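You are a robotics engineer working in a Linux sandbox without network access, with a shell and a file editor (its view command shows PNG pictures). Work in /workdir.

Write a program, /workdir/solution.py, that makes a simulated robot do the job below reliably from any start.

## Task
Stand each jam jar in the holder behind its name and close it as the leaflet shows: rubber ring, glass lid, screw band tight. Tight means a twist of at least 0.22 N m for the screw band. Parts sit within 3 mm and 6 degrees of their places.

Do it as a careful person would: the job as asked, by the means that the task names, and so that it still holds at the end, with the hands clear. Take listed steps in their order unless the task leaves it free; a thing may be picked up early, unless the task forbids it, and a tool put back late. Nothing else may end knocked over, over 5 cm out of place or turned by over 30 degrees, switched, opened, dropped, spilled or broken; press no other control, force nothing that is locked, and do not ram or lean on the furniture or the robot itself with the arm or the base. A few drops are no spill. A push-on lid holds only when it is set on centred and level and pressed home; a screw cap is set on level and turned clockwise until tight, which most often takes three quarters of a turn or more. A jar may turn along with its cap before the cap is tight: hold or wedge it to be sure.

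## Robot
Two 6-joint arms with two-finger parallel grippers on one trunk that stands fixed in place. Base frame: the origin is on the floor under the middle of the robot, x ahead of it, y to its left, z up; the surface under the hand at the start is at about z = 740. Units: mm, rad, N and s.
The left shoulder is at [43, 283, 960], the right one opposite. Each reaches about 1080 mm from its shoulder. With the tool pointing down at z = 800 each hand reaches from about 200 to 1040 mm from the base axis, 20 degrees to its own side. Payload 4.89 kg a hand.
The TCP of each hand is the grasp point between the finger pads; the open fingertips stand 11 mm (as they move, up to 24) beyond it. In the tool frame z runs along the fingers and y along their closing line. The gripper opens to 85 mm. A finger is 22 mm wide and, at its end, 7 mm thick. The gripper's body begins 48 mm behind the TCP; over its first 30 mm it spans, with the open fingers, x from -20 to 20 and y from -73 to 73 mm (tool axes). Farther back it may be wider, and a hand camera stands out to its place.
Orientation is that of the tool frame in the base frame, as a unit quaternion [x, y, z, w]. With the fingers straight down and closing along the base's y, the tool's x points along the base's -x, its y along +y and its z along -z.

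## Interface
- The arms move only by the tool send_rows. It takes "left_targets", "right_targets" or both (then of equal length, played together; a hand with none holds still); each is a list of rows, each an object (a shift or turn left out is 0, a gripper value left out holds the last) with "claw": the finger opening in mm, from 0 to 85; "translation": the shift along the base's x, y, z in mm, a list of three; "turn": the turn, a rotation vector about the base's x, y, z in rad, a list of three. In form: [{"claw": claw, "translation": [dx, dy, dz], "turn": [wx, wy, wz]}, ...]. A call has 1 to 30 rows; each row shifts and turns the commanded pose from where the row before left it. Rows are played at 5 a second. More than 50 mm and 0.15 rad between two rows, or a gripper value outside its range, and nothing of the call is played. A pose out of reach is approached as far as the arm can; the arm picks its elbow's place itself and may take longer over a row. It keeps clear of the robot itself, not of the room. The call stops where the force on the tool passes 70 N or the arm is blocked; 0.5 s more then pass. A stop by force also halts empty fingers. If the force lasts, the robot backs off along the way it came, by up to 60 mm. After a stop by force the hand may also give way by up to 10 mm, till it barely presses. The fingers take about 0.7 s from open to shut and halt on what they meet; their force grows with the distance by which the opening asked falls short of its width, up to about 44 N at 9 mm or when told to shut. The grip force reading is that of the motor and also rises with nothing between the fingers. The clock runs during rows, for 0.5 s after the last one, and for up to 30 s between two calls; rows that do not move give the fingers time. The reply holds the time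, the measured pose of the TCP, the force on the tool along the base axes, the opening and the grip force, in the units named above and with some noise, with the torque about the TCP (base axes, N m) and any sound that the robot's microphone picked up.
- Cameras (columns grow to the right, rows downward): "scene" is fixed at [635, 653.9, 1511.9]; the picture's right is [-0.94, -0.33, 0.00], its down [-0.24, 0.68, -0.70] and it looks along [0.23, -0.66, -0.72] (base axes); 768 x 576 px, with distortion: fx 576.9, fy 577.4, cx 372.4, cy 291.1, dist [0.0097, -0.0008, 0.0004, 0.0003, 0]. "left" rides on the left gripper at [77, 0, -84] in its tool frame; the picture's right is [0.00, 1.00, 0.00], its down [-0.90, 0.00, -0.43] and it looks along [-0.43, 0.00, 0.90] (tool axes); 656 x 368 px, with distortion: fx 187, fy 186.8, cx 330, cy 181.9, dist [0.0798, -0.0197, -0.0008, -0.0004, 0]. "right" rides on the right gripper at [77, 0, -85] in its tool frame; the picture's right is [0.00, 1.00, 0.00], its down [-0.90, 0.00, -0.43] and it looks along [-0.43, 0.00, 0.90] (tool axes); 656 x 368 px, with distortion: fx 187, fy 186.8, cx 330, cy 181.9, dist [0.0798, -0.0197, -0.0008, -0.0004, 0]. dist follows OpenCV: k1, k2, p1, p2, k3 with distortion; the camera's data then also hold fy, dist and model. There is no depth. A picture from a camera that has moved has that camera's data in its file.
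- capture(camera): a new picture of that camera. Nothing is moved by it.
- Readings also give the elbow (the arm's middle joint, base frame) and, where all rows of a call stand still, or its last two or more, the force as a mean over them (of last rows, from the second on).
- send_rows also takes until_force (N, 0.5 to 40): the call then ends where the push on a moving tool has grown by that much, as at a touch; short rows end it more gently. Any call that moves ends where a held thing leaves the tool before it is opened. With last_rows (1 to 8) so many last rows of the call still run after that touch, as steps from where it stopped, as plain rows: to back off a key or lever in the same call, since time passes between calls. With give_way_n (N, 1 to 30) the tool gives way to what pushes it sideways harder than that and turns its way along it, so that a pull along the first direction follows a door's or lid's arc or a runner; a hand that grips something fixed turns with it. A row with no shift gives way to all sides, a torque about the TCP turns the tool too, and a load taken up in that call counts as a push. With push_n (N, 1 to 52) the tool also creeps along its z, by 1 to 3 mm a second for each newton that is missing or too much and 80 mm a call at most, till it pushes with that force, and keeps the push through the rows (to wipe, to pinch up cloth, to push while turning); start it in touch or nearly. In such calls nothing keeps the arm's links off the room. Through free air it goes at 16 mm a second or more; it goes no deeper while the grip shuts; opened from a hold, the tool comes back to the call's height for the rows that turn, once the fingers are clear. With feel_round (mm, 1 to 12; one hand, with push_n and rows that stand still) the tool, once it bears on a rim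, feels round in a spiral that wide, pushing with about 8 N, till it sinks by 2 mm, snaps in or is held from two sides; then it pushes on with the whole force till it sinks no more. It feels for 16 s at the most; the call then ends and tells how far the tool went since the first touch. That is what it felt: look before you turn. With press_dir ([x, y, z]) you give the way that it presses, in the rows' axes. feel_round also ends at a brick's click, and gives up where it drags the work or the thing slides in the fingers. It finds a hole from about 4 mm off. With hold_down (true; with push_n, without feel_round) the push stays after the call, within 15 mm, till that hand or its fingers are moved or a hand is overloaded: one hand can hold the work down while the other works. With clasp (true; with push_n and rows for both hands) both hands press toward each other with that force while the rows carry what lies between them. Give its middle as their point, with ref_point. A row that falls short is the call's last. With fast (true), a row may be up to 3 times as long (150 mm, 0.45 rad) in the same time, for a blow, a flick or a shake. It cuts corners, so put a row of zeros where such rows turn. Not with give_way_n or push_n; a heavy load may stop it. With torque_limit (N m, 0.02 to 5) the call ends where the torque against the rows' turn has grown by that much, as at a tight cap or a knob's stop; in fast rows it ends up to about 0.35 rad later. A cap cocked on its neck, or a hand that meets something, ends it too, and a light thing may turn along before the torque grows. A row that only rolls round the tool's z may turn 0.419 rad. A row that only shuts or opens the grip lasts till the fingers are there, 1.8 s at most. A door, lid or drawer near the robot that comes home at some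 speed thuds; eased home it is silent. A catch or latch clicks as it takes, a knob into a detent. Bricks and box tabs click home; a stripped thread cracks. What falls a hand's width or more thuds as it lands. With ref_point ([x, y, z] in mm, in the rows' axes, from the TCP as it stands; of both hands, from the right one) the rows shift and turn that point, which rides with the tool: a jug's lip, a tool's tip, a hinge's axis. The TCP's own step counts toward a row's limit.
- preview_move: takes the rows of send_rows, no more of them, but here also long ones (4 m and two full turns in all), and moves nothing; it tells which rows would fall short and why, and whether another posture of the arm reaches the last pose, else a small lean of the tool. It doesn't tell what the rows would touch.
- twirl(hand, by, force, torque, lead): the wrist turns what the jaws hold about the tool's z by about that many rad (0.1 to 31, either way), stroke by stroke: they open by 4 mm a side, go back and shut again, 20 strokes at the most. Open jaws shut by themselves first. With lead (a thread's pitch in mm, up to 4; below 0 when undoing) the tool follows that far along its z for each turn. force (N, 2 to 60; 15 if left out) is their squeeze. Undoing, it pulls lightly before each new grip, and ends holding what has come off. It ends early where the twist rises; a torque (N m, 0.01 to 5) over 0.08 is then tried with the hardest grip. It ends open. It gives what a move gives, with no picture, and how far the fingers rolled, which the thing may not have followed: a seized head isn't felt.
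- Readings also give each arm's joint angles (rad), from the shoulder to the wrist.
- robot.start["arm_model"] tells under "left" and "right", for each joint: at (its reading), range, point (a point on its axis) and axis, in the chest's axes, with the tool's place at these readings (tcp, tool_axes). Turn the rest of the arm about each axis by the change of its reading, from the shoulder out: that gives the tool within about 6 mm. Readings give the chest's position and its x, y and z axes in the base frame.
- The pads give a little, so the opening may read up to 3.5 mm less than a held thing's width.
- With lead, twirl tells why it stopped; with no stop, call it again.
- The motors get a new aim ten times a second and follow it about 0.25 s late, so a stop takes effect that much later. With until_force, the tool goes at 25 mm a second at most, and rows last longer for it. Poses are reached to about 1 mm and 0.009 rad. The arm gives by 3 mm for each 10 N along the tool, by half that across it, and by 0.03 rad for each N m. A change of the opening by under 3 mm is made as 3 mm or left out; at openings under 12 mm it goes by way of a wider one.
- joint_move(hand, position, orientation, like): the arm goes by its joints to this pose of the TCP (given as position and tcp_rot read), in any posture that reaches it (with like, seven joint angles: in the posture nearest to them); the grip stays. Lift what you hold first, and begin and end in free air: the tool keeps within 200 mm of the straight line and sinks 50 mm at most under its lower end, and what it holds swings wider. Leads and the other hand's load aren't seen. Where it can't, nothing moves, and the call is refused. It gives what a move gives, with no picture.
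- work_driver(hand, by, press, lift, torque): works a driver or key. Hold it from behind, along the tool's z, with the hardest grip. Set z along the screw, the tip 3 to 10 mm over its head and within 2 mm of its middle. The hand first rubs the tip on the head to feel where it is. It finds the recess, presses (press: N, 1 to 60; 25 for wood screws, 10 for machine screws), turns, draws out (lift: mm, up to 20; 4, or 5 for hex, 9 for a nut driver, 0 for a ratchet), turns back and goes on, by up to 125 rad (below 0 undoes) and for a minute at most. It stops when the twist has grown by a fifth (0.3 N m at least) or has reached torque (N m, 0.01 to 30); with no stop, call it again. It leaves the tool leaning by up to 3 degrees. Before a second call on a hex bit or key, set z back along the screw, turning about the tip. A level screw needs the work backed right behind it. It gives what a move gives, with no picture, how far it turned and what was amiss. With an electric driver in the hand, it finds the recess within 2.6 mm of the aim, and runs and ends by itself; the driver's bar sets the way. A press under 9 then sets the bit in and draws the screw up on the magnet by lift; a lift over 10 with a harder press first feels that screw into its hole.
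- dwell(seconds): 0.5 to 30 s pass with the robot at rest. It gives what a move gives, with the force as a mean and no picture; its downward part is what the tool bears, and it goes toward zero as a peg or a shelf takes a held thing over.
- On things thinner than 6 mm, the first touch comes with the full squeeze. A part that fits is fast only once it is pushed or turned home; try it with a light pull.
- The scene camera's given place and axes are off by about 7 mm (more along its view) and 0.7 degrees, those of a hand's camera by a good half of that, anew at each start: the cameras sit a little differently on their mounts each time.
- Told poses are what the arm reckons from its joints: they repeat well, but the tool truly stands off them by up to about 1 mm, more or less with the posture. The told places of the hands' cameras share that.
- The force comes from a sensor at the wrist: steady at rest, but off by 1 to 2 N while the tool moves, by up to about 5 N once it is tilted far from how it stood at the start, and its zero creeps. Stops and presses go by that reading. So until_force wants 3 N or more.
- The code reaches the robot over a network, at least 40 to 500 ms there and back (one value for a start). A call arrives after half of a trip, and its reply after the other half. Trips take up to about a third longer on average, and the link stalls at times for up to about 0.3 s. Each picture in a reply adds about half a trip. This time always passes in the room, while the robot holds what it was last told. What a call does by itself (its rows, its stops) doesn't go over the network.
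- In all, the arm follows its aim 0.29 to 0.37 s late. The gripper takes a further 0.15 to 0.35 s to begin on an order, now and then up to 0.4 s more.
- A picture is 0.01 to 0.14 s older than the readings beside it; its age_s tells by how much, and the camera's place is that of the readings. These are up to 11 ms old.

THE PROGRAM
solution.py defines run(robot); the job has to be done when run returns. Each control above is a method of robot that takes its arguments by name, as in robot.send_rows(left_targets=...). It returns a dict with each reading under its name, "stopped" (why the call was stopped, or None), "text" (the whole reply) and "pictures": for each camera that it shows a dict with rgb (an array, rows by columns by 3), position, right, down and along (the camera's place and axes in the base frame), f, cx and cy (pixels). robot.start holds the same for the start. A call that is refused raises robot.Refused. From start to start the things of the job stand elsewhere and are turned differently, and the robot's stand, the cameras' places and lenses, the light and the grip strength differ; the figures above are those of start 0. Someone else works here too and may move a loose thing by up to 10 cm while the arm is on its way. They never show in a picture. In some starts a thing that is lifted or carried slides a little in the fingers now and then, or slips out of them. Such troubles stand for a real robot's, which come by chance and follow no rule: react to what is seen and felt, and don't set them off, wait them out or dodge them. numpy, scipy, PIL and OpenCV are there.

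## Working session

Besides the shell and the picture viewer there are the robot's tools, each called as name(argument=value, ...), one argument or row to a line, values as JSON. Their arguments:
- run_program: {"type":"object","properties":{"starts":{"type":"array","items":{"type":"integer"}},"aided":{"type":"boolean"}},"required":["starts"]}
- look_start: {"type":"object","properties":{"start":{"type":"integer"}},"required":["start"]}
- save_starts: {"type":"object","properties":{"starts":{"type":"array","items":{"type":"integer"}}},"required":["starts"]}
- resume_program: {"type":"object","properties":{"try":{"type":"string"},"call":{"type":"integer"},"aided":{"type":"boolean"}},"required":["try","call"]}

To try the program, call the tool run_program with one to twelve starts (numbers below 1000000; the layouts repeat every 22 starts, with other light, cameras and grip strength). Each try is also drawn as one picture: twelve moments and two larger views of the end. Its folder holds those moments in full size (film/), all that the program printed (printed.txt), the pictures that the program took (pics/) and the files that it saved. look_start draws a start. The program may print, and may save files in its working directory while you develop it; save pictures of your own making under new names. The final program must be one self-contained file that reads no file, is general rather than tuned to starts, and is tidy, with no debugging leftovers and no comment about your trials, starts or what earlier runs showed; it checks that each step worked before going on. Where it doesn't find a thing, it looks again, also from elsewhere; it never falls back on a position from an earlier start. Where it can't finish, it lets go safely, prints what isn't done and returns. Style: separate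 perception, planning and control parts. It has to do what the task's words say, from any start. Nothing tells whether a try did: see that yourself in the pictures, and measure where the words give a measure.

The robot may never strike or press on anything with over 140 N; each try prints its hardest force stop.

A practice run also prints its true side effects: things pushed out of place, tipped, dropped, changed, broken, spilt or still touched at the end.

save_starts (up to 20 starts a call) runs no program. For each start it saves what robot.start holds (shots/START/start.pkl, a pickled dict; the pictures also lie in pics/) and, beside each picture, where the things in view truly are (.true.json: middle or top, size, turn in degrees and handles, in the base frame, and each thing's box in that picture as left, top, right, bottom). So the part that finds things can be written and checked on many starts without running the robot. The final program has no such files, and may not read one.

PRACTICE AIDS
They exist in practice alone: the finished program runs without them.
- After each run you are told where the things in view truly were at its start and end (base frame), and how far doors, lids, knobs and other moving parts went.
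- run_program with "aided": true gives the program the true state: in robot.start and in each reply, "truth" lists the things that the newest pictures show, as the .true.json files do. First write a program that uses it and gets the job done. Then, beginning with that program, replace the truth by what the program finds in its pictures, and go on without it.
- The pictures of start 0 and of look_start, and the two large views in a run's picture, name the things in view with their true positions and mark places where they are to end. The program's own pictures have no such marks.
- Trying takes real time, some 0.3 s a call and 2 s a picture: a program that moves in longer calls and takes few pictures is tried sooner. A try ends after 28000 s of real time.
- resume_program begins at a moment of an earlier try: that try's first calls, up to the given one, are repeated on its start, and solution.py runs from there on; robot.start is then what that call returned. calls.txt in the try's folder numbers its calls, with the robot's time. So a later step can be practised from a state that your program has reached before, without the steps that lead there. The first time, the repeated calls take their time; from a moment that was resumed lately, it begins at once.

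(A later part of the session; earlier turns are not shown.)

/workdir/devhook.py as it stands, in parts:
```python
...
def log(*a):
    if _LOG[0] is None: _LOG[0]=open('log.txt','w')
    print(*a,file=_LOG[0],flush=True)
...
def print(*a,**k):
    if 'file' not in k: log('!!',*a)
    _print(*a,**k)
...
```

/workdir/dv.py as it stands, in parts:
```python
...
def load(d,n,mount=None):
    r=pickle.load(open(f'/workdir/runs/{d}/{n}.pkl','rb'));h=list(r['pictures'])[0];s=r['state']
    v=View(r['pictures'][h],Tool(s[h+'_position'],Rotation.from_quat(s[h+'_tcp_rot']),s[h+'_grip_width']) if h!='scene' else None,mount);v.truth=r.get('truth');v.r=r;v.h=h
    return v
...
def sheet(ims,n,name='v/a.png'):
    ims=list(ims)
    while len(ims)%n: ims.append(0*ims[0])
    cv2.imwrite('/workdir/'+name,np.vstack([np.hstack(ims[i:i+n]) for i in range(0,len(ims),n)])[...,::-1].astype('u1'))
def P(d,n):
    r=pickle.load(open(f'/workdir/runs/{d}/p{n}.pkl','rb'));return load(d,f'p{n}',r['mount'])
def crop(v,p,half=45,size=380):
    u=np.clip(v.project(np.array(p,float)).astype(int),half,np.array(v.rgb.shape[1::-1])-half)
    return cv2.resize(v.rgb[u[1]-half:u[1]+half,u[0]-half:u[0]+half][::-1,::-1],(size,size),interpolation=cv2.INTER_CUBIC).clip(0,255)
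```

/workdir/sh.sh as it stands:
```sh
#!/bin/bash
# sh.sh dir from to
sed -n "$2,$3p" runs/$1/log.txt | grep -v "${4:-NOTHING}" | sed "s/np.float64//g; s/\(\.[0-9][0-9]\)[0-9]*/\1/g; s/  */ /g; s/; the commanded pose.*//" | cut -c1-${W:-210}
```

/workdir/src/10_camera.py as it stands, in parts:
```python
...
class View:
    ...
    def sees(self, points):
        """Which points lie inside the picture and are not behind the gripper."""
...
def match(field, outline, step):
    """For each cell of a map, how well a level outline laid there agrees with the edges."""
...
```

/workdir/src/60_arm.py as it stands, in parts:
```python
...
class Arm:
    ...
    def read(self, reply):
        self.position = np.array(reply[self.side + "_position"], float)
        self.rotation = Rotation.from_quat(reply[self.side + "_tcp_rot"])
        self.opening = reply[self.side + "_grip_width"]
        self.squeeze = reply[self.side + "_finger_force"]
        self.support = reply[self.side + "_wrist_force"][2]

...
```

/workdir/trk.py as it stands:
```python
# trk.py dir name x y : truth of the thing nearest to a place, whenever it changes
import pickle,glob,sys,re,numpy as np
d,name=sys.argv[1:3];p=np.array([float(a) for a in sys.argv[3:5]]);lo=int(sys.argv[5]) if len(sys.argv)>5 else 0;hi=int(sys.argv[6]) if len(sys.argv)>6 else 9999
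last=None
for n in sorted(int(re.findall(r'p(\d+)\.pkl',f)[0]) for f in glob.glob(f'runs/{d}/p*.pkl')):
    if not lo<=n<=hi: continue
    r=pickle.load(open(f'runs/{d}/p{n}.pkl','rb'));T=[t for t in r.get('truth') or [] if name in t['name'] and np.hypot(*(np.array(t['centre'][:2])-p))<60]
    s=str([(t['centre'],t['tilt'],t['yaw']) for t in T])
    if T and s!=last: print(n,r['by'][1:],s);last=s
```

```bash
cd /workdir; W=200 ./sh.sh 034_start109 128 160; grep -c . runs/034_start109/log.txt; cat dv.py
```

```text
#101 t177.0 l move<rise<go [665.6, -27.4, 857.9] [-2.5, 0.0, 0.5] F [0.3, 0.3, -0.6] Mz -0.01 w 59.5 0.1 
#102 t178.5 l move<go<look_into [742.9, -31.6, 858.3] [-3.1, -0.1, 0.0] F [0.0, 0.3, 0.4] Mz 0.01 w 59.5 0.0 
#103 pic left look<look_into<stand_jar
 = read_pocket ['jar'] [666.54 -27.29] | true-est [-0.54 0.29 0. ] tilt 0 yaw -92.0 goose
#104 t181.5 l move<go<search [899.6, 270.2, 949.8] [-0.2, 0.1, 0.1] F [0.5, 0.3, -0.5] Mz 0.01 w 85.2 0.1 
#105 pic left look<search<choose
 = find_parts jar [922. 444. 752.]0.81 [949. 204. 752.]0.67
#106 t184.1 l move<go<choose [922.1, 443.5, 864.2] [0.2, 0.1, 0.1] F [0.5, 0.3, -0.5] Mz 0.01 w 85.2 0.1 
#107 pic left look<choose<fetch
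 = measure_closely jar [921.53 443.22 752. ] sh 0.82 yaw 5 slope 0 | true-est [-0.53 -0.22 0. ] tilt 0 yaw -83.0 plum 
#108 t185.5 l move<fetch<add [921.5, 443.0, 849.8] [4.8, -0.0, 0.2] F [-0.2, 0.2, 0.0] Mz 0.0 w 62.4 0.0 
#109 t186.6 l move<settle<fetch [921.4, 443.1, 841.2] [5.3, -0.1, -0.3] F [0.0, 0.0, 0.3] Mz 0.01 w 62.4 0.0 
#110 t189.6 l feel<fetch<add [921.9, 443.1, 799.9] [5.3, -0.1, -0.3] F [0.7, 0.1, 0.7] Mz 0.01 w 62.4 0.1 
#111 t191.8 l grip<fetch<add [922.0, 443.0, 800.1] [5.3, -0.1, -0.5] F [0.6, 0.6, 0.3] Mz 0.02 w 48.5 19.0 
#112 t193.3 l move<fetch<add [921.7, 442.9, 823.9] [5.3, -0.1, -0.5] F [0.0, 0.5, -1.8] Mz -0.02 w 48.5 19.1 
#113 pic left look<still_holds<check_hold
 = measure_hold jar off [ -0.48 -0.26 -47.4 ] d [-0.03 -0.26 0.7 ] lean 0.0 dl 0.0 | true-est [-0.25 0.4 -0.5 ] tilt 0 yaw -84.0 plum 
#114 t195.2 l move<rise<stand_jar [921.9, 443.1, 883.7] [5.3, -0.1, -0.5] F [0.4, 0.4, -2.0] Mz 0.0 w 48.5 19.5 
#115 pic left look<stand_jar<add
 = measure_hold jar off [ -0.56 -0.27 -47.33] d [-0.08 -0.01 0.07] lean 0.0 dl 0.0 | true-est [-0.37 0.22 -0.37] tilt 0 yaw -84.0 plum 
 = read_jar ('plum', True)
#116 t197.8 l move<go<look_into [842.0, 265.1, 884.4] [1.6, -0.1, -0.0] F [0.5, 0.7, -0.6] Mz 0.0 w 40.1 0.0 stopped in row 8 (left hand): the held thing left the tool
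!! Setback: the left hand did not arrive (stopped in row 8 (left hand): the held thing left the tool
#117 t199.3 l grip<release<put_back [842.1, 265.6, 884.2] [1.6, 0.0, -0.1] F [0.4, 1.1, 0.0] Mz 0.0 w 58.8 0.1 
#118 t200.9 l move<go<search [900.2, 270.1, 949.7] [0.1, 0.0, -0.1] F [0.0, 0.2, -0.4] Mz 0.02 w 84.7 0.0 
#119 pic left look<search<choose
 = find_parts jar [949. 204. 752.]0.71
#120 t203.2 l move<go<choose [939.5, 206.3, 864.8] [0.1, 0.0, -0.1] F [0.1, 0.0, 0.4] Mz 0.01 w 84.7 0.0 
#121 pic left look<choose<fetch
 = measure_closely jar [948.94 204.74 752. ] sh 0.84 yaw 5 slope 0 | true-est [-0.94 0.26 0. ] tilt 0 yaw -83.0 apric
#122 t204.9 l move<fetch<add [947.7, 204.5, 850.0] [4.9, -3.8, 0.2] F [0.4, 0.3, -0.4] Mz 0.0 w 61.9 0.0 
#123 t206.1 l move<settle<fetch [948.1, 204.7, 841.5] [4.9, -3.8, 0.1] F [0.3, 0.3, 0.4] Mz 0.01 w 61.9 0.2 
#124 t209.0 l feel<fetch<add [948.6, 205.0, 800.8] [4.9, -3.8, 0.1] F [0.4, 0.2, 0.5] Mz 0.02 w 61.9 0.1 
931
import pickle,glob,sys,time
for f in sorted(glob.glob('/workdir/src/*.py')): exec(compile(open(f).read(),f,'exec'))
np.set_printoptions(precision=2,suppress=True,linewidth=200)
SETS=('006_start13','007_start2','007_start5','007_start8','007_start17')
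def load(d,n,mount=None):
    r=pickle.load(open(f'/workdir/runs/{d}/{n}.pkl','rb'));h=list(r['pictures'])[0];s=r['state']
    v=View(r['pictures'][h],Tool(s[h+'_position'],Rotation.from_quat(s[h+'_tcp_rot']),s[h+'_grip_width']) if h!='scene' else None,mount);v.truth=r.get('truth');v.r=r;v.h=h
    return v
def tr(v,n): return [t for t in v.truth if n in t['name']]
def draw(v,outl,k=3,box=None):
    im=cv2.resize(v.rgb.astype('u1'),None,fx=k,fy=k,interpolation=cv2.INTER_CUBIC)
    uv=(v.project(outl.points)+.5)*k-.5
    for p,s in zip(uv,v.sees(outl.points)): cv2.circle(im,(int(round(p[0])),int(round(p[1]))),1 if k>3 else 0,(0,0,255) if s else (255,0,255),-1)
    if box: c=np.clip(uv.mean(0).astype(int),box//2,np.array(im.shape[1::-1])-box//2);im=im[c[1]-box//2:c[1]+box//2,c[0]-box//2:c[0]+box//2]
    return im[::-1,::-1]
def sheet(ims,n,name='v/a.png'):
    ims=list(ims)
    while len(ims)%n: ims.append(0*ims[0])
    cv2.imwrite('/workdir/'+name,np.vstack([np.hstack(ims[i:i+n]) for i in range(0,len(ims),n)])[...,::-1].astype('u1'))
def P(d,n):
    r=pickle.load(open(f'/workdir/runs/{d}/p{n}.pkl','rb'));return load(d,f'p{n}',r['mount'])
def crop(v,p,half=45,size=380):
    u=np.clip(v.project(np.array(p,float)).astype(int),half,np.array(v.rgb.shape[1::-1])-half)
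    return cv2.resize(v.rgb[u[1]-half:u[1]+half,u[0]-half:u[0]+half][::-1,::-1],(size,size),interpolation=cv2.INTER_CUBIC).clip(0,255)
```

```bash
cd /workdir; cat > t47.py <<'EOF'
import pickle,glob,sys,re,numpy as np
# every distinct off-seat ring pose / non-upright jar pose seen in truth
for d in sorted(sum((glob.glob('runs/'+p) for p in sys.argv[1:]),[])):
    seen=[];out=[]
    for n in sorted(int(re.findall(r'p(\d+)\.pkl',f)[0]) for f in glob.glob(f'{d}/p*.pkl')):
        r=pickle.load(open(f'{d}/p{n}.pkl','rb'))
        if any(b in('still_holds','check_hold') for b in r['by']): continue
        for t in r.get('truth') or []:
            c=np.array(t['centre']);nm=t['name']
            odd=(('rubber ring' in nm and (abs(c[2]-762)>0.5 or 5<t['tilt']<175) and c[2]<810) or ('jam jar' in nm and 'board' not in nm and t['tilt']>8 and c[2]<830)
                 or ('glass lid' in nm and abs(c[2]-753)>0.5 and c[2]<810) or ('screw band' in nm and (abs(c[2]-762)>1.5 or t['tilt']>8) and c[2]<810))
            if odd and not any(m==nm and np.linalg.norm(c-q)<5 for m,q in seen):
                seen.append((nm,c));out.append(f"#{n} {nm[:8]} {c.astype(int).tolist()} t{t['tilt']}")
    if out: print(d[5:],'; '.join(out[:9]))
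EOF
python3 t47.py '025_*' '027_*' '031_*' '034_*'
```

```text
025_start0 #338 rubber r [826, -49, 742] t180
025_start13 #253 rubber r [669, -4, 786] t136; #577 rubber r [768, 1, 784] t141; #592 rubber r [874, 5, 784] t141
027_start12 #219 rubber r [830, 156, 761] t21
027_start15 #531 rubber r [844, 322, 761] t20
027_start20 #538 rubber r [856, 479, 762] t8; #559 rubber r [835, 318, 762] t7; #600 rubber r [854, 473, 762] t8; #600 rubber r [844, 393, 762] t9; #600 rubber r [825, 234, 762] t8; #619 rubber r [851, 467, 762] t8; #619 rubber r [842, 387, 762] t10; #619 rubber r [833, 307, 761] t21; #619 rubber r [824, 228, 762] t9
027_start7 #189 rubber r [615, -28, 772] t180
031_start15 #237 rubber r [828, -11, 742] t180; #278 rubber r [793, -63, 760] t66; #749 rubber r [869, -67, 760] t90
034_start100 #247 rubber r [656, -36, 790] t77; #409 rubber r [639, -14, 772] t180
034_start102 #381 rubber r [1020, -131, 761] t90
034_start109 #119 plum jam [913, 292, 781] t90; #119 rubber r [852, 352, 762] t10; #380 rubber r [673, 223, 742] t0; #420 plum jam [909, 287, 782] t89; #436 plum jam [910, 287, 776] t90; #436 rubber r [859, 276, 763] t22; #456 plum jam [918, 282, 776] t90; #456 rubber r [676, 186, 744] t6
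```

```bash
cd /workdir; for p in 031 034; do for d in runs/${p}_*; do s=$(grep '!! Setback' $d/log.txt | sed 's/!! Setback: //; s/(stopped in row [0-9]* (.* hand): //; s/; the comm.*//' | uniq -c | head -4 | tr -s ' ' | tr '\n' '|'); echo "${d:5} $s" | cut -c1-260; done; done
```

```text
031_start11 
031_start12  3 the right camera's pictures of the holder do not agree.|
031_start14  9 a second jar looks like plum.| 1 the right hand did not arrive the held thing left the tool|
031_start15  1 a jar cannot be taken where it was seen.| 1 a rubber ring slipped out of the fingers.| 1 the pocket for apricot now holds jar.| 8 no rubber ring was found.|
031_start16 
031_start18  1 the right hand did not arrive (it fell short).|
031_start19  1 the fingers did not close on a jar.| 2 a screw band cannot be taken where it was seen.|
031_start20  1 the fingers missed the holder's pockets.| 2 a second jar looks like plum.|
031_start21  1 a rubber ring slipped out of the fingers.|
031_start3  1 the right hand did not arrive (it fell short).|
031_start6  1 the fingers did not close on a jar.| 2 no screw band was found.|
031_start9 
034_start100  1 the pocket for gooseberry now holds jar.| 1 no rubber ring was found.|
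034_start101 
034_start102  1 the pocket for apricot now holds jar.| 8 no rubber ring was found.|
034_start103 
034_start104 
034_start105 
034_start106  2 the fingers met something beside a jar.|
034_start107 
034_start108  1 the right camera's pictures of the holder do not agree.|
034_start109  1 the left hand did not arrive the held thing left the tool| 7 no jar was found.| 1 a rubber ring slipped out of the fingers.| 1 a leaning rubber ring has to be laid flat first.|
034_start110 
034_start111 
```

```bash
cd /workdir; python3 trk.py 034_start102 'rubber ring' 747 -47; W=200 ./sh.sh 034_start102 300 400 "settle\|search\|measure_hold\|find_parts" | head -70; echo; python3 trk.py 034_start100 'rubber ring' 678 -51
```

```text
209 ['look_into', 'lay_ring'] [([746.0, -48.0, 849.0], 0, -83.0)]
292 ['look_into', 'centre_ring'] [([747.0, -47.0, 814.0], 0, -87.0)]
1458 ['locate', 'give_back'] [([775.0, -39.0, 814.0], 0, -85.0)]
#246 t403.7 l press<sink<lay_ring [670.9, 39.5, 831.8] [-3.1, 0.1, -0.0] F [-1.4, 0.6, 4.5] Mz 0.03 w 42.2 1.7 
#247 t405.7 l grip<release<leave [671.0, 39.5, 831.8] [-3.1, 0.2, -0.0] F [-0.4, 0.0, 0.1] Mz -0.01 w 53.1 0.0 
#248 t407.2 l move<rise<go [670.9, 39.6, 858.3] [-3.1, 0.2, -0.0] F [-0.5, -0.6, 0.2] Mz -0.02 w 53.1 0.1 
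#249 t408.7 l move<go<look_into [748.3, 35.3, 858.8] [-3.6, -0.2, 0.0] F [0.3, -0.3, 0.0] Mz -0.01 w 53.1 0.0 
#250 pic left look<look_into<centre_ring
 = read_pocket ['jar', 'ring'] [672.09 39.96] | true-est [ 3.91 -0.96 1. ] tilt 5 yaw -92.0 rubbe
 = ring_offset [ 3.13 -0.65]
#251 t412.4 l move<centre_ring<lay_ring [672.2, 39.6, 859.3] [78.0, -0.2, -0.1] F [0.2, -0.9, -0.1] Mz -0.01 w 61.1 0.1 
#253 t415.6 l feel<centre_ring<lay_ring [672.9, 39.8, 829.4] [78.0, -0.2, -0.1] F [0.3, -0.4, -0.3] Mz 0.0 w 61.1 0.1 
#254 t417.2 l grip<centre_ring<lay_ring [672.6, 39.7, 829.8] [78.1, -0.1, -0.2] F [0.0, -0.2, -0.2] Mz 0.0 w 41.9 16.8 
#255 t418.7 l grip<release<centre_ring [672.6, 39.7, 829.8] [78.1, -0.1, -0.1] F [-0.3, -0.2, 0.0] Mz -0.01 w 53.5 0.0 
#256 t420.3 l move<rise<go [672.3, 39.7, 860.1] [78.1, -0.1, -0.1] F [0.8, 0.0, -0.1] Mz -0.01 w 53.5 0.0 
#257 t423.6 l move<go<look_into [748.9, 35.6, 860.0] [-3.4, -0.1, 0.3] F [-0.3, -0.2, -0.5] Mz -0.01 w 53.5 0.1 
#258 pic left look<look_into<centre_ring
 = read_pocket ['jar', 'ring'] [672.21 39.72] | true-est [-0.21 -0.72 0. ] tilt 0 yaw -89.0 rubbe
 = ring_offset [-0.29 -0.57]
#261 t429.1 l move<go<choose [838.8, 233.3, 850.7] [0.0, -0.2, 0.0] F [0.7, -0.4, 0.6] Mz 0.0 w 85.1 0.2 
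#262 t430.8 l move<go<choose [838.4, 233.0, 817.0] [0.0, 0.0, 0.0] F [-0.2, -0.4, 0.2] Mz 0.0 w 85.1 0.0 
#263 pic left look<choose<fetch
 = measure_closely rubber ring [838.69 233.31 760. ] sh 0.93 yaw 0 slope 0 | true-est [ 0.31 -0.31 0. ] tilt 0 yaw -84.0 rubbe
#264 t432.2 l move<fetch<add [838.5, 233.2, 802.1] [0.0, 0.0, 0.0] F [-0.5, -0.2, 0.0] Mz 0.0 w 56.4 0.0 
#266 t435.3 l feel<fetch<add [838.4, 233.1, 775.8] [0.0, 0.0, 0.0] F [-0.2, -0.8, 0.1] Mz 0.0 w 56.4 0.1 
#267 t437.0 l grip<pinch_lightly<fetch [838.4, 233.1, 775.9] [0.0, 0.0, 0.0] F [-0.3, -0.8, -0.1] Mz 0.0 w 42.2 0.1 
#268 t438.5 l grip<pinch_lightly<fetch [838.4, 233.1, 775.9] [0.0, 0.0, 0.0] F [-0.5, -0.6, 0.0] Mz -0.01 w 47.2 0.1 
#269 t440.1 l grip<pinch_lightly<fetch [838.4, 233.1, 775.9] [0.0, 0.0, 0.0] F [-0.6, -0.8, 0.0] Mz 0.0 w 41.9 1.4 
#270 t441.4 l grip<pinch_lightly<fetch [838.4, 233.1, 775.9] [0.0, 0.0, 0.0] F [-0.4, -0.8, 0.1] Mz 0.0 w 46.9 0.2 
#271 t442.9 l grip<pinch_lightly<fetch [838.4, 233.1, 775.9] [0.0, 0.0, 0.0] F [-0.2, -0.5, 0.1] Mz 0.0 w 41.9 0.2 
#272 t444.5 l grip<pinch_lightly<fetch [838.4, 233.1, 775.9] [0.0, 0.0, 0.0] F [-0.6, -0.8, 0.3] Mz 0.0 w 46.9 0.0 
#273 t446.0 l grip<pinch_lightly<fetch [838.4, 233.1, 775.9] [0.0, 0.0, 0.0] F [-1.0, -0.9, 0.2] Mz 0.0 w 41.9 0.1 
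#274 t447.4 l grip<pinch_lightly<fetch [838.4, 233.1, 775.9] [0.0, 0.0, 0.0] F [-0.4, -0.9, 0.0] Mz -0.01 w 46.9 0.1 
#275 t448.9 l grip<pinch_lightly<fetch [838.4, 233.1, 775.9] [0.0, 0.0, 0.0] F [-0.3, -0.6, 0.3] Mz 0.0 w 41.9 0.1 
#276 t450.2 l grip<pinch_lightly<fetch [838.4, 233.1, 775.9] [0.0, 0.0, 0.0] F [-0.2, -0.7, 0.1] Mz -0.01 w 46.9 0.1 
#277 t451.7 l grip<pinch_lightly<fetch [838.4, 233.1, 775.9] [0.0, 0.0, 0.0] F [-0.1, -1.1, 0.0] Mz 0.01 w 41.9 2.5 
#278 t453.1 l grip<pinch_lightly<fetch [838.4, 233.1, 775.9] [0.0, 0.0, 0.0] F [-0.4, -0.8, 0.4] Mz 0.0 w 47.5 0.0 
#279 t454.4 l grip<pinch_lightly<fetch [838.4, 233.1, 775.9] [0.0, 0.0, 0.0] F [-0.4, -1.2, 0.2] Mz -0.01 w 41.9 0.4 
#280 t456.7 l move<fetch<add [838.7, 233.0, 799.3] [0.0, 0.0, 0.0] F [0.5, -1.6, -0.5] Mz -0.01 w 41.9 0.1 
#281 pic left look<still_holds<check_hold
#282 t458.8 l move<rise<go [838.7, 233.2, 862.2] [0.0, 0.0, 0.0] F [-0.3, -0.1, -0.3] Mz -0.01 w 41.9 0.6 
#283 t462.0 l move<go<look_into [823.5, -50.9, 862.2] [-3.1, 0.1, 0.1] F [0.1, 0.2, 0.1] Mz 0.0 w 41.9 1.1 
#284 pic left look<look_into<lay_ring
 = read_pocket ['jar'] [746.57 -46.83] | true-est [ 0.43 -0.17 0. ] tilt 0 yaw -92.0 apric
#285 t464.1 l move<hover<lay_ring [746.6, -47.3, 862.3] [-3.0, 0.1, 0.1] F [-0.3, -0.8, -1.0] Mz -0.01 w 41.9 0.3 
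#288 t469.0 l press<sink<lay_ring [746.9, -47.1, 831.2] [-3.6, 0.0, 0.1] F [-0.4, -0.1, 3.9] Mz 0.0 w 42.2 1.8 
#289 t470.9 l grip<release<leave [746.9, -47.1, 831.2] [-3.6, 0.1, 0.1] F [0.5, -1.0, -0.4] Mz 0.0 w 53.1 0.2 
#290 t472.5 l move<rise<go [746.5, -46.9, 857.8] [-3.6, 0.1, 0.1] F [0.2, -0.8, 0.6] Mz -0.01 w 53.1 0.0 
#291 t474.0 l move<go<look_into [823.0, -50.7, 858.5] [-3.6, -0.1, -0.2] F [-0.2, 0.5, -0.2] Mz 0.0 w 53.1 0.1 
#292 pic left look<look_into<centre_ring
 = read_pocket ['jar', 'ring'] [746.44 -46.66] | true-est [ 0.56 -0.34 0. ] tilt 0 yaw -87.0 rubbe
 = ring_offset [0.56 0.12]
#295 t479.9 l move<go<choose [830.1, 313.2, 849.8] [-0.1, 0.2, -0.0] F [-0.5, -1.1, 0.1] Mz 0.0 w 85.1 0.0 
#296 t481.4 l move<go<choose [829.8, 313.3, 816.5] [-0.1, -0.5, -0.1] F [-0.2, -0.5, 0.5] Mz 0.0 w 85.1 0.0 
#297 pic left look<choose<fetch
 = measure_closely rubber ring [829.8 313.1 760. ] sh 1.00 yaw 0 slope 0 | true-est [ 0.2 -0.1 0. ] tilt 0 yaw -84.0 rubbe
#298 t483.5 l move<fetch<add [829.8, 313.4, 801.5] [0.5, 0.2, 0.1] F [-0.1, -0.2, 0.4] Mz 0.0 w 56.4 0.0 
#300 t486.6 l feel<fetch<add [830.0, 313.5, 775.9] [-0.1, -0.1, -0.3] F [0.1, -0.6, 0.5] Mz -0.01 w 56.4 0.1 
#301 t488.1 l grip<pinch_lightly<fetch [829.9, 313.5, 775.9] [-0.1, -0.1, -0.3] F [0.2, -0.5, 0.3] Mz -0.01 w 42.2 0.1 
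#302 t489.7 l grip<pinch_lightly<fetch [830.1, 313.5, 774.9] [-0.1, -0.1, -0.3] F [0.4, -0.3, 0.6] Mz 0.0 w 47.2 0.1 
#303 t491.0 l grip<pinch_lightly<fetch [830.1, 313.5, 774.9] [-0.1, -0.1, -0.3] F [0.4, -0.6, 0.6] Mz 0.0 w 42.2 0.1 
#304 t492.6 l grip<pinch_lightly<fetch [830.1, 313.6, 774.9] [-0.1, -0.1, -0.3] F [0.3, -0.4, 0.5] Mz 0.0 w 47.2 0.1 
#305 t494.1 l grip<pinch_lightly<fetch [830.1, 313.6, 774.9] [-0.1, -0.1, -0.3] F [0.3, -1.0, 0.4] Mz 0.0 w 41.9 1.4 
#306 t495.6 l grip<pinch_lightly<fetch [830.1, 313.6, 774.9] [-0.1, -0.1, -0.3] F [0.4, -0.2, 0.4] Mz 0.0 w 47.5 0.0 
#307 t497.2 l grip<pinch_lightly<fetch [830.1, 313.6, 774.9] [-0.1, -0.1, -0.3] F [0.0, -0.4, 0.4] Mz 0.0 w 41.9 0.1 
#308 t498.7 l grip<pinch_lightly<fetch [830.1, 313.6, 775.0] [-0.1, -0.1, -0.3] F [0.2, -0.3, 0.3] Mz -0.01 w 46.9 0.1 
#309 t500.2 l grip<pinch_lightly<fetch [830.1, 313.6, 774.9] [-0.1, -0.1, -0.3] F [0.0, -0.6, 0.2] Mz 0.0 w 41.9 0.2 
#310 t501.8 l grip<pinch_lightly<fetch [830.1, 313.6, 774.9] [-0.1, -0.1, -0.3] F [0.1, -0.8, 0.5] Mz 0.0 w 46.9 0.1 
#311 t503.4 l grip<pinch_lightly<fetch [830.1, 313.6, 775.0] [-0.1, -0.1, -0.3] F [0.0, -0.4, 0.2] Mz 0.0 w 41.9 2.4 
#312 t504.9 l grip<pinch_lightly<fetch [830.1, 313.6, 775.0] [-0.1, -0.1, -0.3] F [-0.2, -0.4, 0.3] Mz -0.01 w 47.5 0.1 
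#313 t506.4 l grip<pinch_lightly<fetch [829.3, 313.1, 775.0] [-0.1, -0.1, -0.3] F [1.1, -0.6, 0.0] Mz -0.02 w 41.9 0.5 
#314 t508.8 l move<fetch<add [829.8, 313.5, 799.1] [-0.1, -0.1, -0.3] F [-0.1, -0.3, 0.0] Mz -0.02 w 41.9 0.9 
#315 pic left look<still_holds<check_hold

196 ['look_into', 'centre_ring'] [([678.0, -52.0, 814.0], 0, -80.0)]
247 ['look_into', 'centre_ring'] [([656.0, -36.0, 790.0], 77, -124.0)]
409 ['search', 'choose'] [([639.0, -14.0, 772.0], 180, -167.0)]
426 ['still_holds', 'check_hold'] [([639.0, -14.0, 795.0], 180, -167.0)]
441 ['look_into', 'centre_ring'] [([679.0, -51.0, 814.0], 180, 174.0)]
568 ['look_into', 'reach_round'] [([679.0, -51.0, 814.0], 180, 170.0)]
586 ['search', 'choose'] [([679.0, -51.0, 814.0], 180, 172.0)]
```

```bash
cd /workdir; cat > t48.py <<'EOF'
import pickle,glob,sys,re,numpy as np
# things that turned up at a new resting place without the hand
for d in sorted(sum((glob.glob('runs/'+p) for p in sys.argv[1:]),[])):
    known={};out=[];H=None;first={}
    T={}
    for l in open(d+'/log.txt'):
        m=re.match(r'#(\d+) t([\d.]+)',l)
        if m: T[int(m[1])]=float(m[2])
    for n in sorted(int(re.findall(r'p(\d+)\.pkl',f)[0]) for f in glob.glob(f'{d}/p*.pkl')):
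        r=pickle.load(open(f'{d}/p{n}.pkl','rb'));t0=T.get(n-1,0)
        for t in r.get('truth') or []:
            c=np.array(t['centre']);nm=t['name']
            if 'holder' in nm:
                if H is not None and np.linalg.norm(c-H)>12 and not any(b in('draw','give_back') for b in r['by']): out.append(f"t{t0:.0f} holder {(c-H)[:2]}")
                H=c;continue
            k=[x for x in('jam jar','rubber ring','glass lid','screw band') if x in nm and 'board' not in nm]
            if not k or c[2]>{'jam jar':786,'rubber ring':765,'glass lid':762,'screw band':766}[k[0]]: continue
            if k[0]=='jam jar' and H is not None and np.linalg.norm((c-H)[:2])<75: continue
            K=known.setdefault(nm,[]);lim=1 if k[0]=='jam jar' else 4
            dist=min([np.linalg.norm(c-q) for q in K],default=99)
            if dist>8:
                if len(K)>=lim: out.append(f"t{t0:.0f} {nm[:10]} {c.astype(int).tolist()} d{dist:.0f}")
                K.append(c)
    print(d[5:],'; '.join(out[:5]))
EOF
python3 t48.py '025_*' '027_*' '031_*' '034_*'
```

```text
025_start0 t179 gooseberry [932, 368, 783] d53; t623 rubber rin [826, -49, 742] d206
025_start13 
025_start2 t222 gooseberry [917, 371, 783] d14; t265 gooseberry [904, 428, 783] d58
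027_start10 
027_start11 t96 strawberry [887, 264, 783] d30
027_start12 
027_start14 t914 glass lid [820, -186, 753] d8; t965 screw band [915, -254, 762] d11; t965 screw band [930, -333, 762] d11; t1770 screw band [922, -327, 762] d9
027_start15 
027_start18 
027_start20 t202 plum jam j [939, 453, 783] d41; t620 gooseberry [916, 396, 783] d11; t692 plum jam j [930, 457, 783] d10; t762 apricot ja [894, 236, 783] d11; t988 gooseberry [904, 396, 783] d12
027_start3 
027_start4 t95 plum jam j [915, 388, 783] d30
027_start6 
027_start7 
027_start9 
031_start11 
031_start12 
031_start14 
031_start15 t148 plum jam j [913, 384, 783] d30; t396 rubber rin [828, -11, 742] d172; t461 rubber rin [793, -63, 760] d65; t1480 rubber rin [869, -67, 760] d72
031_start16 
031_start18 
031_start19 t167 plum jam j [947, 204, 783] d99
031_start20 
031_start21 
031_start3 
031_start6 t230 strawberry [904, 317, 783] d74
031_start9 
034_start100 
034_start101 
034_start102 t608 rubber rin [1020, -131, 761] d333
034_start103 
034_start104 
034_start105 
034_start106 t121 gooseberry [893, 293, 783] d30
034_start107 
034_start108 
034_start109 t201 plum jam j [913, 292, 781] d152; t592 rubber rin [673, 223, 742] d193; t689 plum jam j [918, 282, 776] d12; t708 rubber rin [676, 186, 744] d37
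034_start110 
034_start111 
```

```bash
cd /workdir; python3 - <<'EOF'
import cv2,numpy as np,glob
ims=[cv2.resize(cv2.imread(glob.glob(f'shots/{i}/pics/*scene.png')[0])[90:520,60:740],(400,253),interpolation=cv2.INTER_AREA) for i in range(22)]
ims+=[0*ims[0]]*2
cv2.imwrite('v/a.png',np.vstack([np.hstack(ims[i:i+4]) for i in range(0,24,4)]))
EOF
```

```text
(no output)
```

View /workdir/v/a.png

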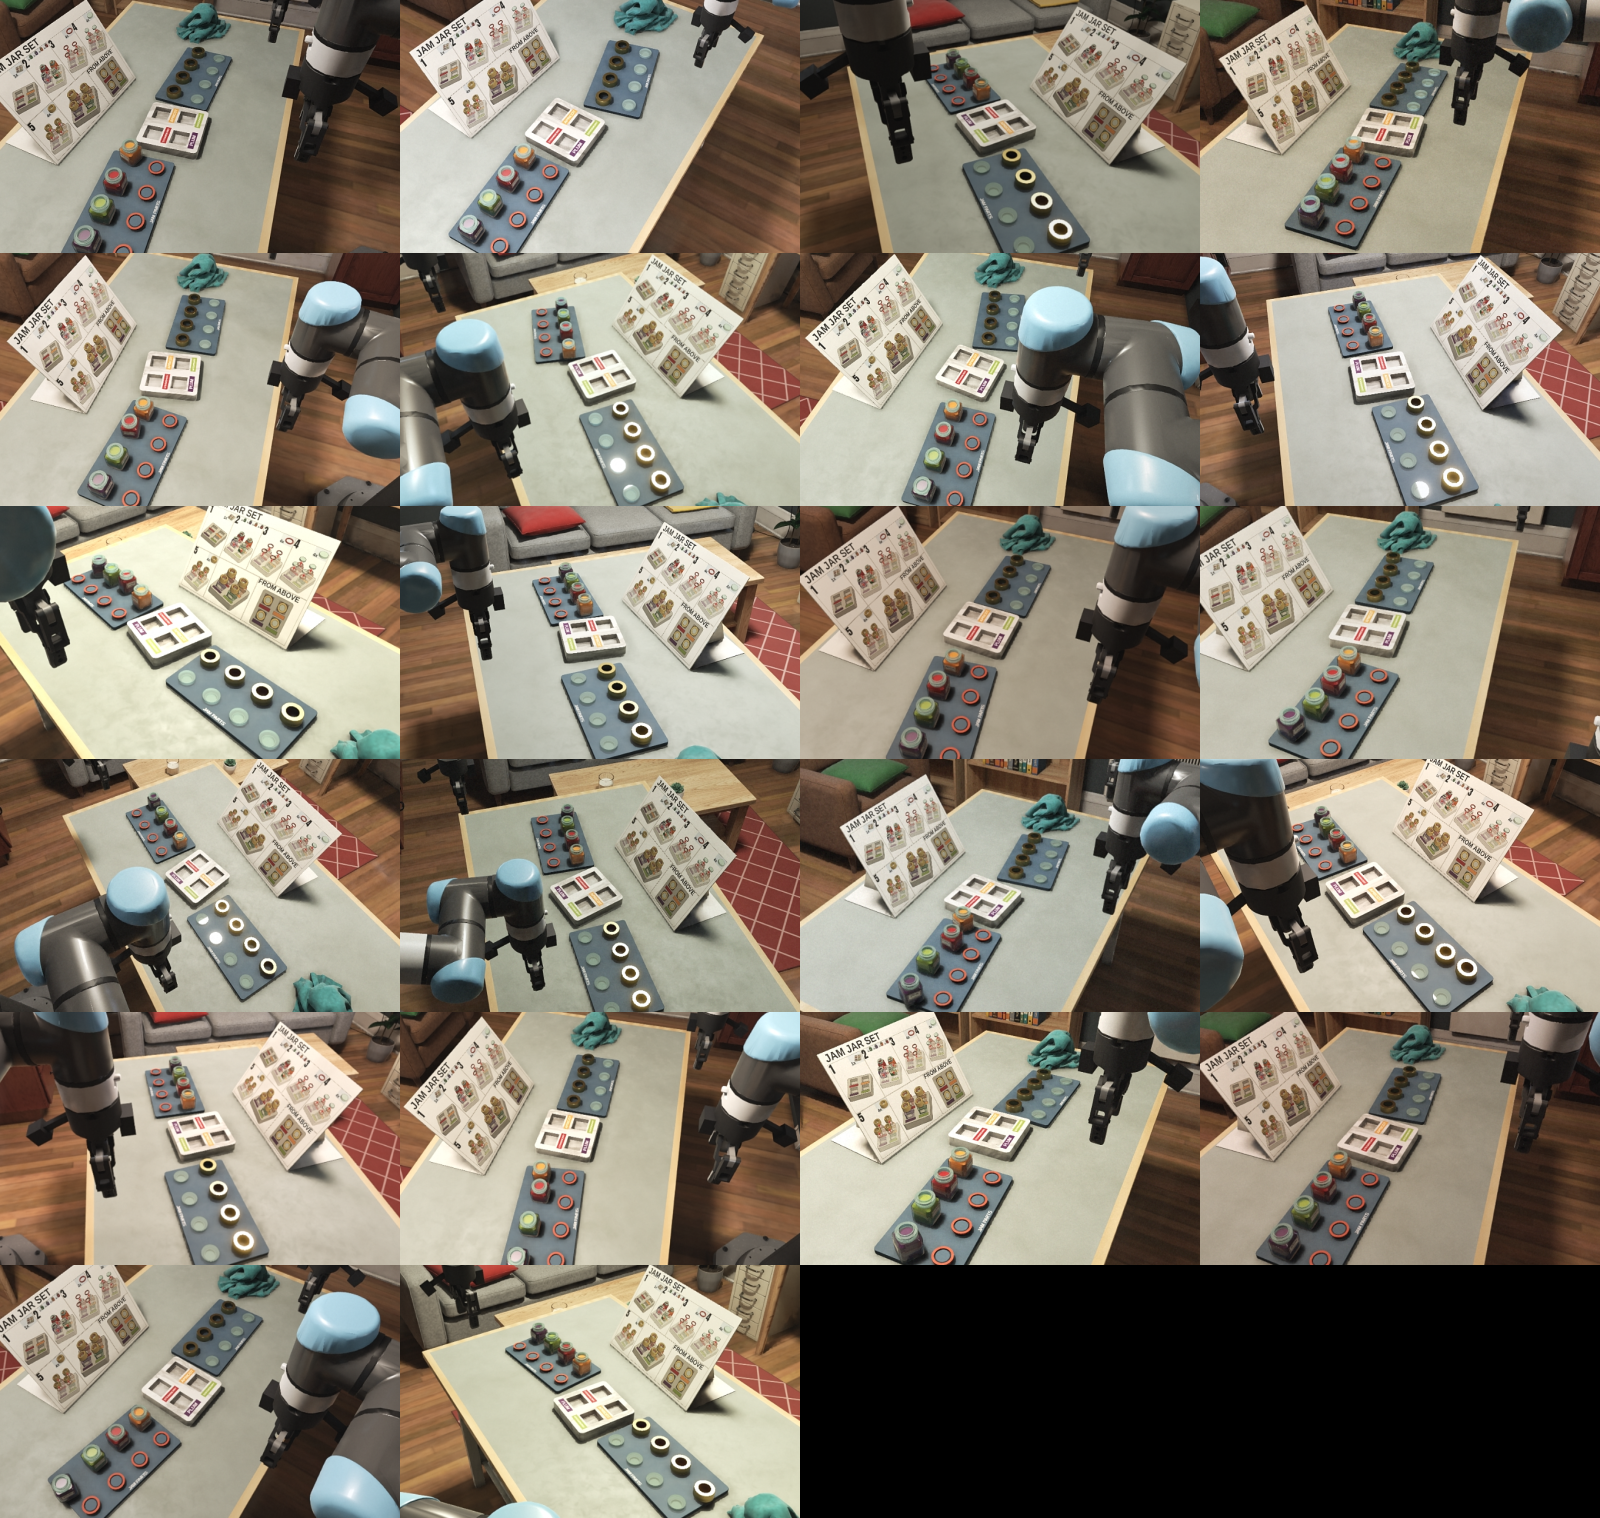

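```bash
cd /workdir; grep -n "pic left look<search" runs/034_start109/log.txt | sed -n 4,14p | cut -c1-40 | tr '\n' ' '; python3 - <<'EOF'
from dv import *
import re
ims=[]
ns=[int(m) for m in re.findall(r'#(\d+) pic left look<search',open('runs/034_start109/log.txt').read())]
for n in ns[3:9]+ns[-3:]:
    v=P('034_start109',n);t=[t for t in v.truth if 'plum' in t['name']]
    if t: print(n,v.origin,t[0]['centre'],t[0]['tilt'],t[0]['yaw'],{k:t[0][k] for k in t[0] if k not in('centre','tilt','yaw','name')} if len(ims)==0 else '');ims.append(crop(v,t[0]['centre'],45,380))
ns=[int(m) for m in re.findall(r'#(\d+) pic left look<search',open('runs/034_start102/log.txt').read())]
for n in ns[8:14]:
    v=P('034_start102',n);p=np.array([1020,-131,761.])
    if v.sees(p[None])[0]: ims.append(crop(v,p,45,380));print(n,v.origin)
sheet(ims[:12],4)
EOF
```

```text
153:#119 pic left look<search<choose 192:#150 pic left look<search<choose 195:#152 pic left look<search<choose 198:#154 pic left look<search<choose 201:#156 pic left look<search<choose 204:#158 pic left look<search<choose 207:#160 pic left look<search<choose 211:#162 pic left look<search<choose 214:#164 pic left look<search<choose 217:#166 pic left look<search<choose 220:#168 pic left look<search<choose 119 [ 825.3   266.63 1030.92] [913.0, 292.0, 781.0] 90 -132.0 {'size': [48.0, 48.0, 62.0], 'foot_top_z': [747.0, 815.0]}
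150 [ 824.07  267.09 1030.9 ] [913.0, 292.0, 781.0] 90 -132.0 
152 [ 684.92  265.89 1030.09] [913.0, 292.0, 781.0] 90 -132.0 
154 [ 709.53    7.18 1031.6 ] [913.0, 292.0, 781.0] 90 -132.0 
156 [ 804.71  437.3  1031.4 ] [913.0, 292.0, 781.0] 90 -132.0 
158 [ 685.21   55.95 1031.25] [913.0, 292.0, 781.0] 90 -132.0 
436 [ 824.42  266.93 1031.23] [910.0, 287.0, 776.0] 90 135.0 
456 [ 825.81  267.24 1031.76] [918.0, 282.0, 776.0] 90 139.0 
458 [ 685.15  265.67 1031.44] [918.0, 282.0, 776.0] 90 139.0 
413 [ 823.44  269.97 1036.8 ]
417 [ 709.07   -1.86 1037.23]
423 [ 623.74 -119.44 1037.12]
```

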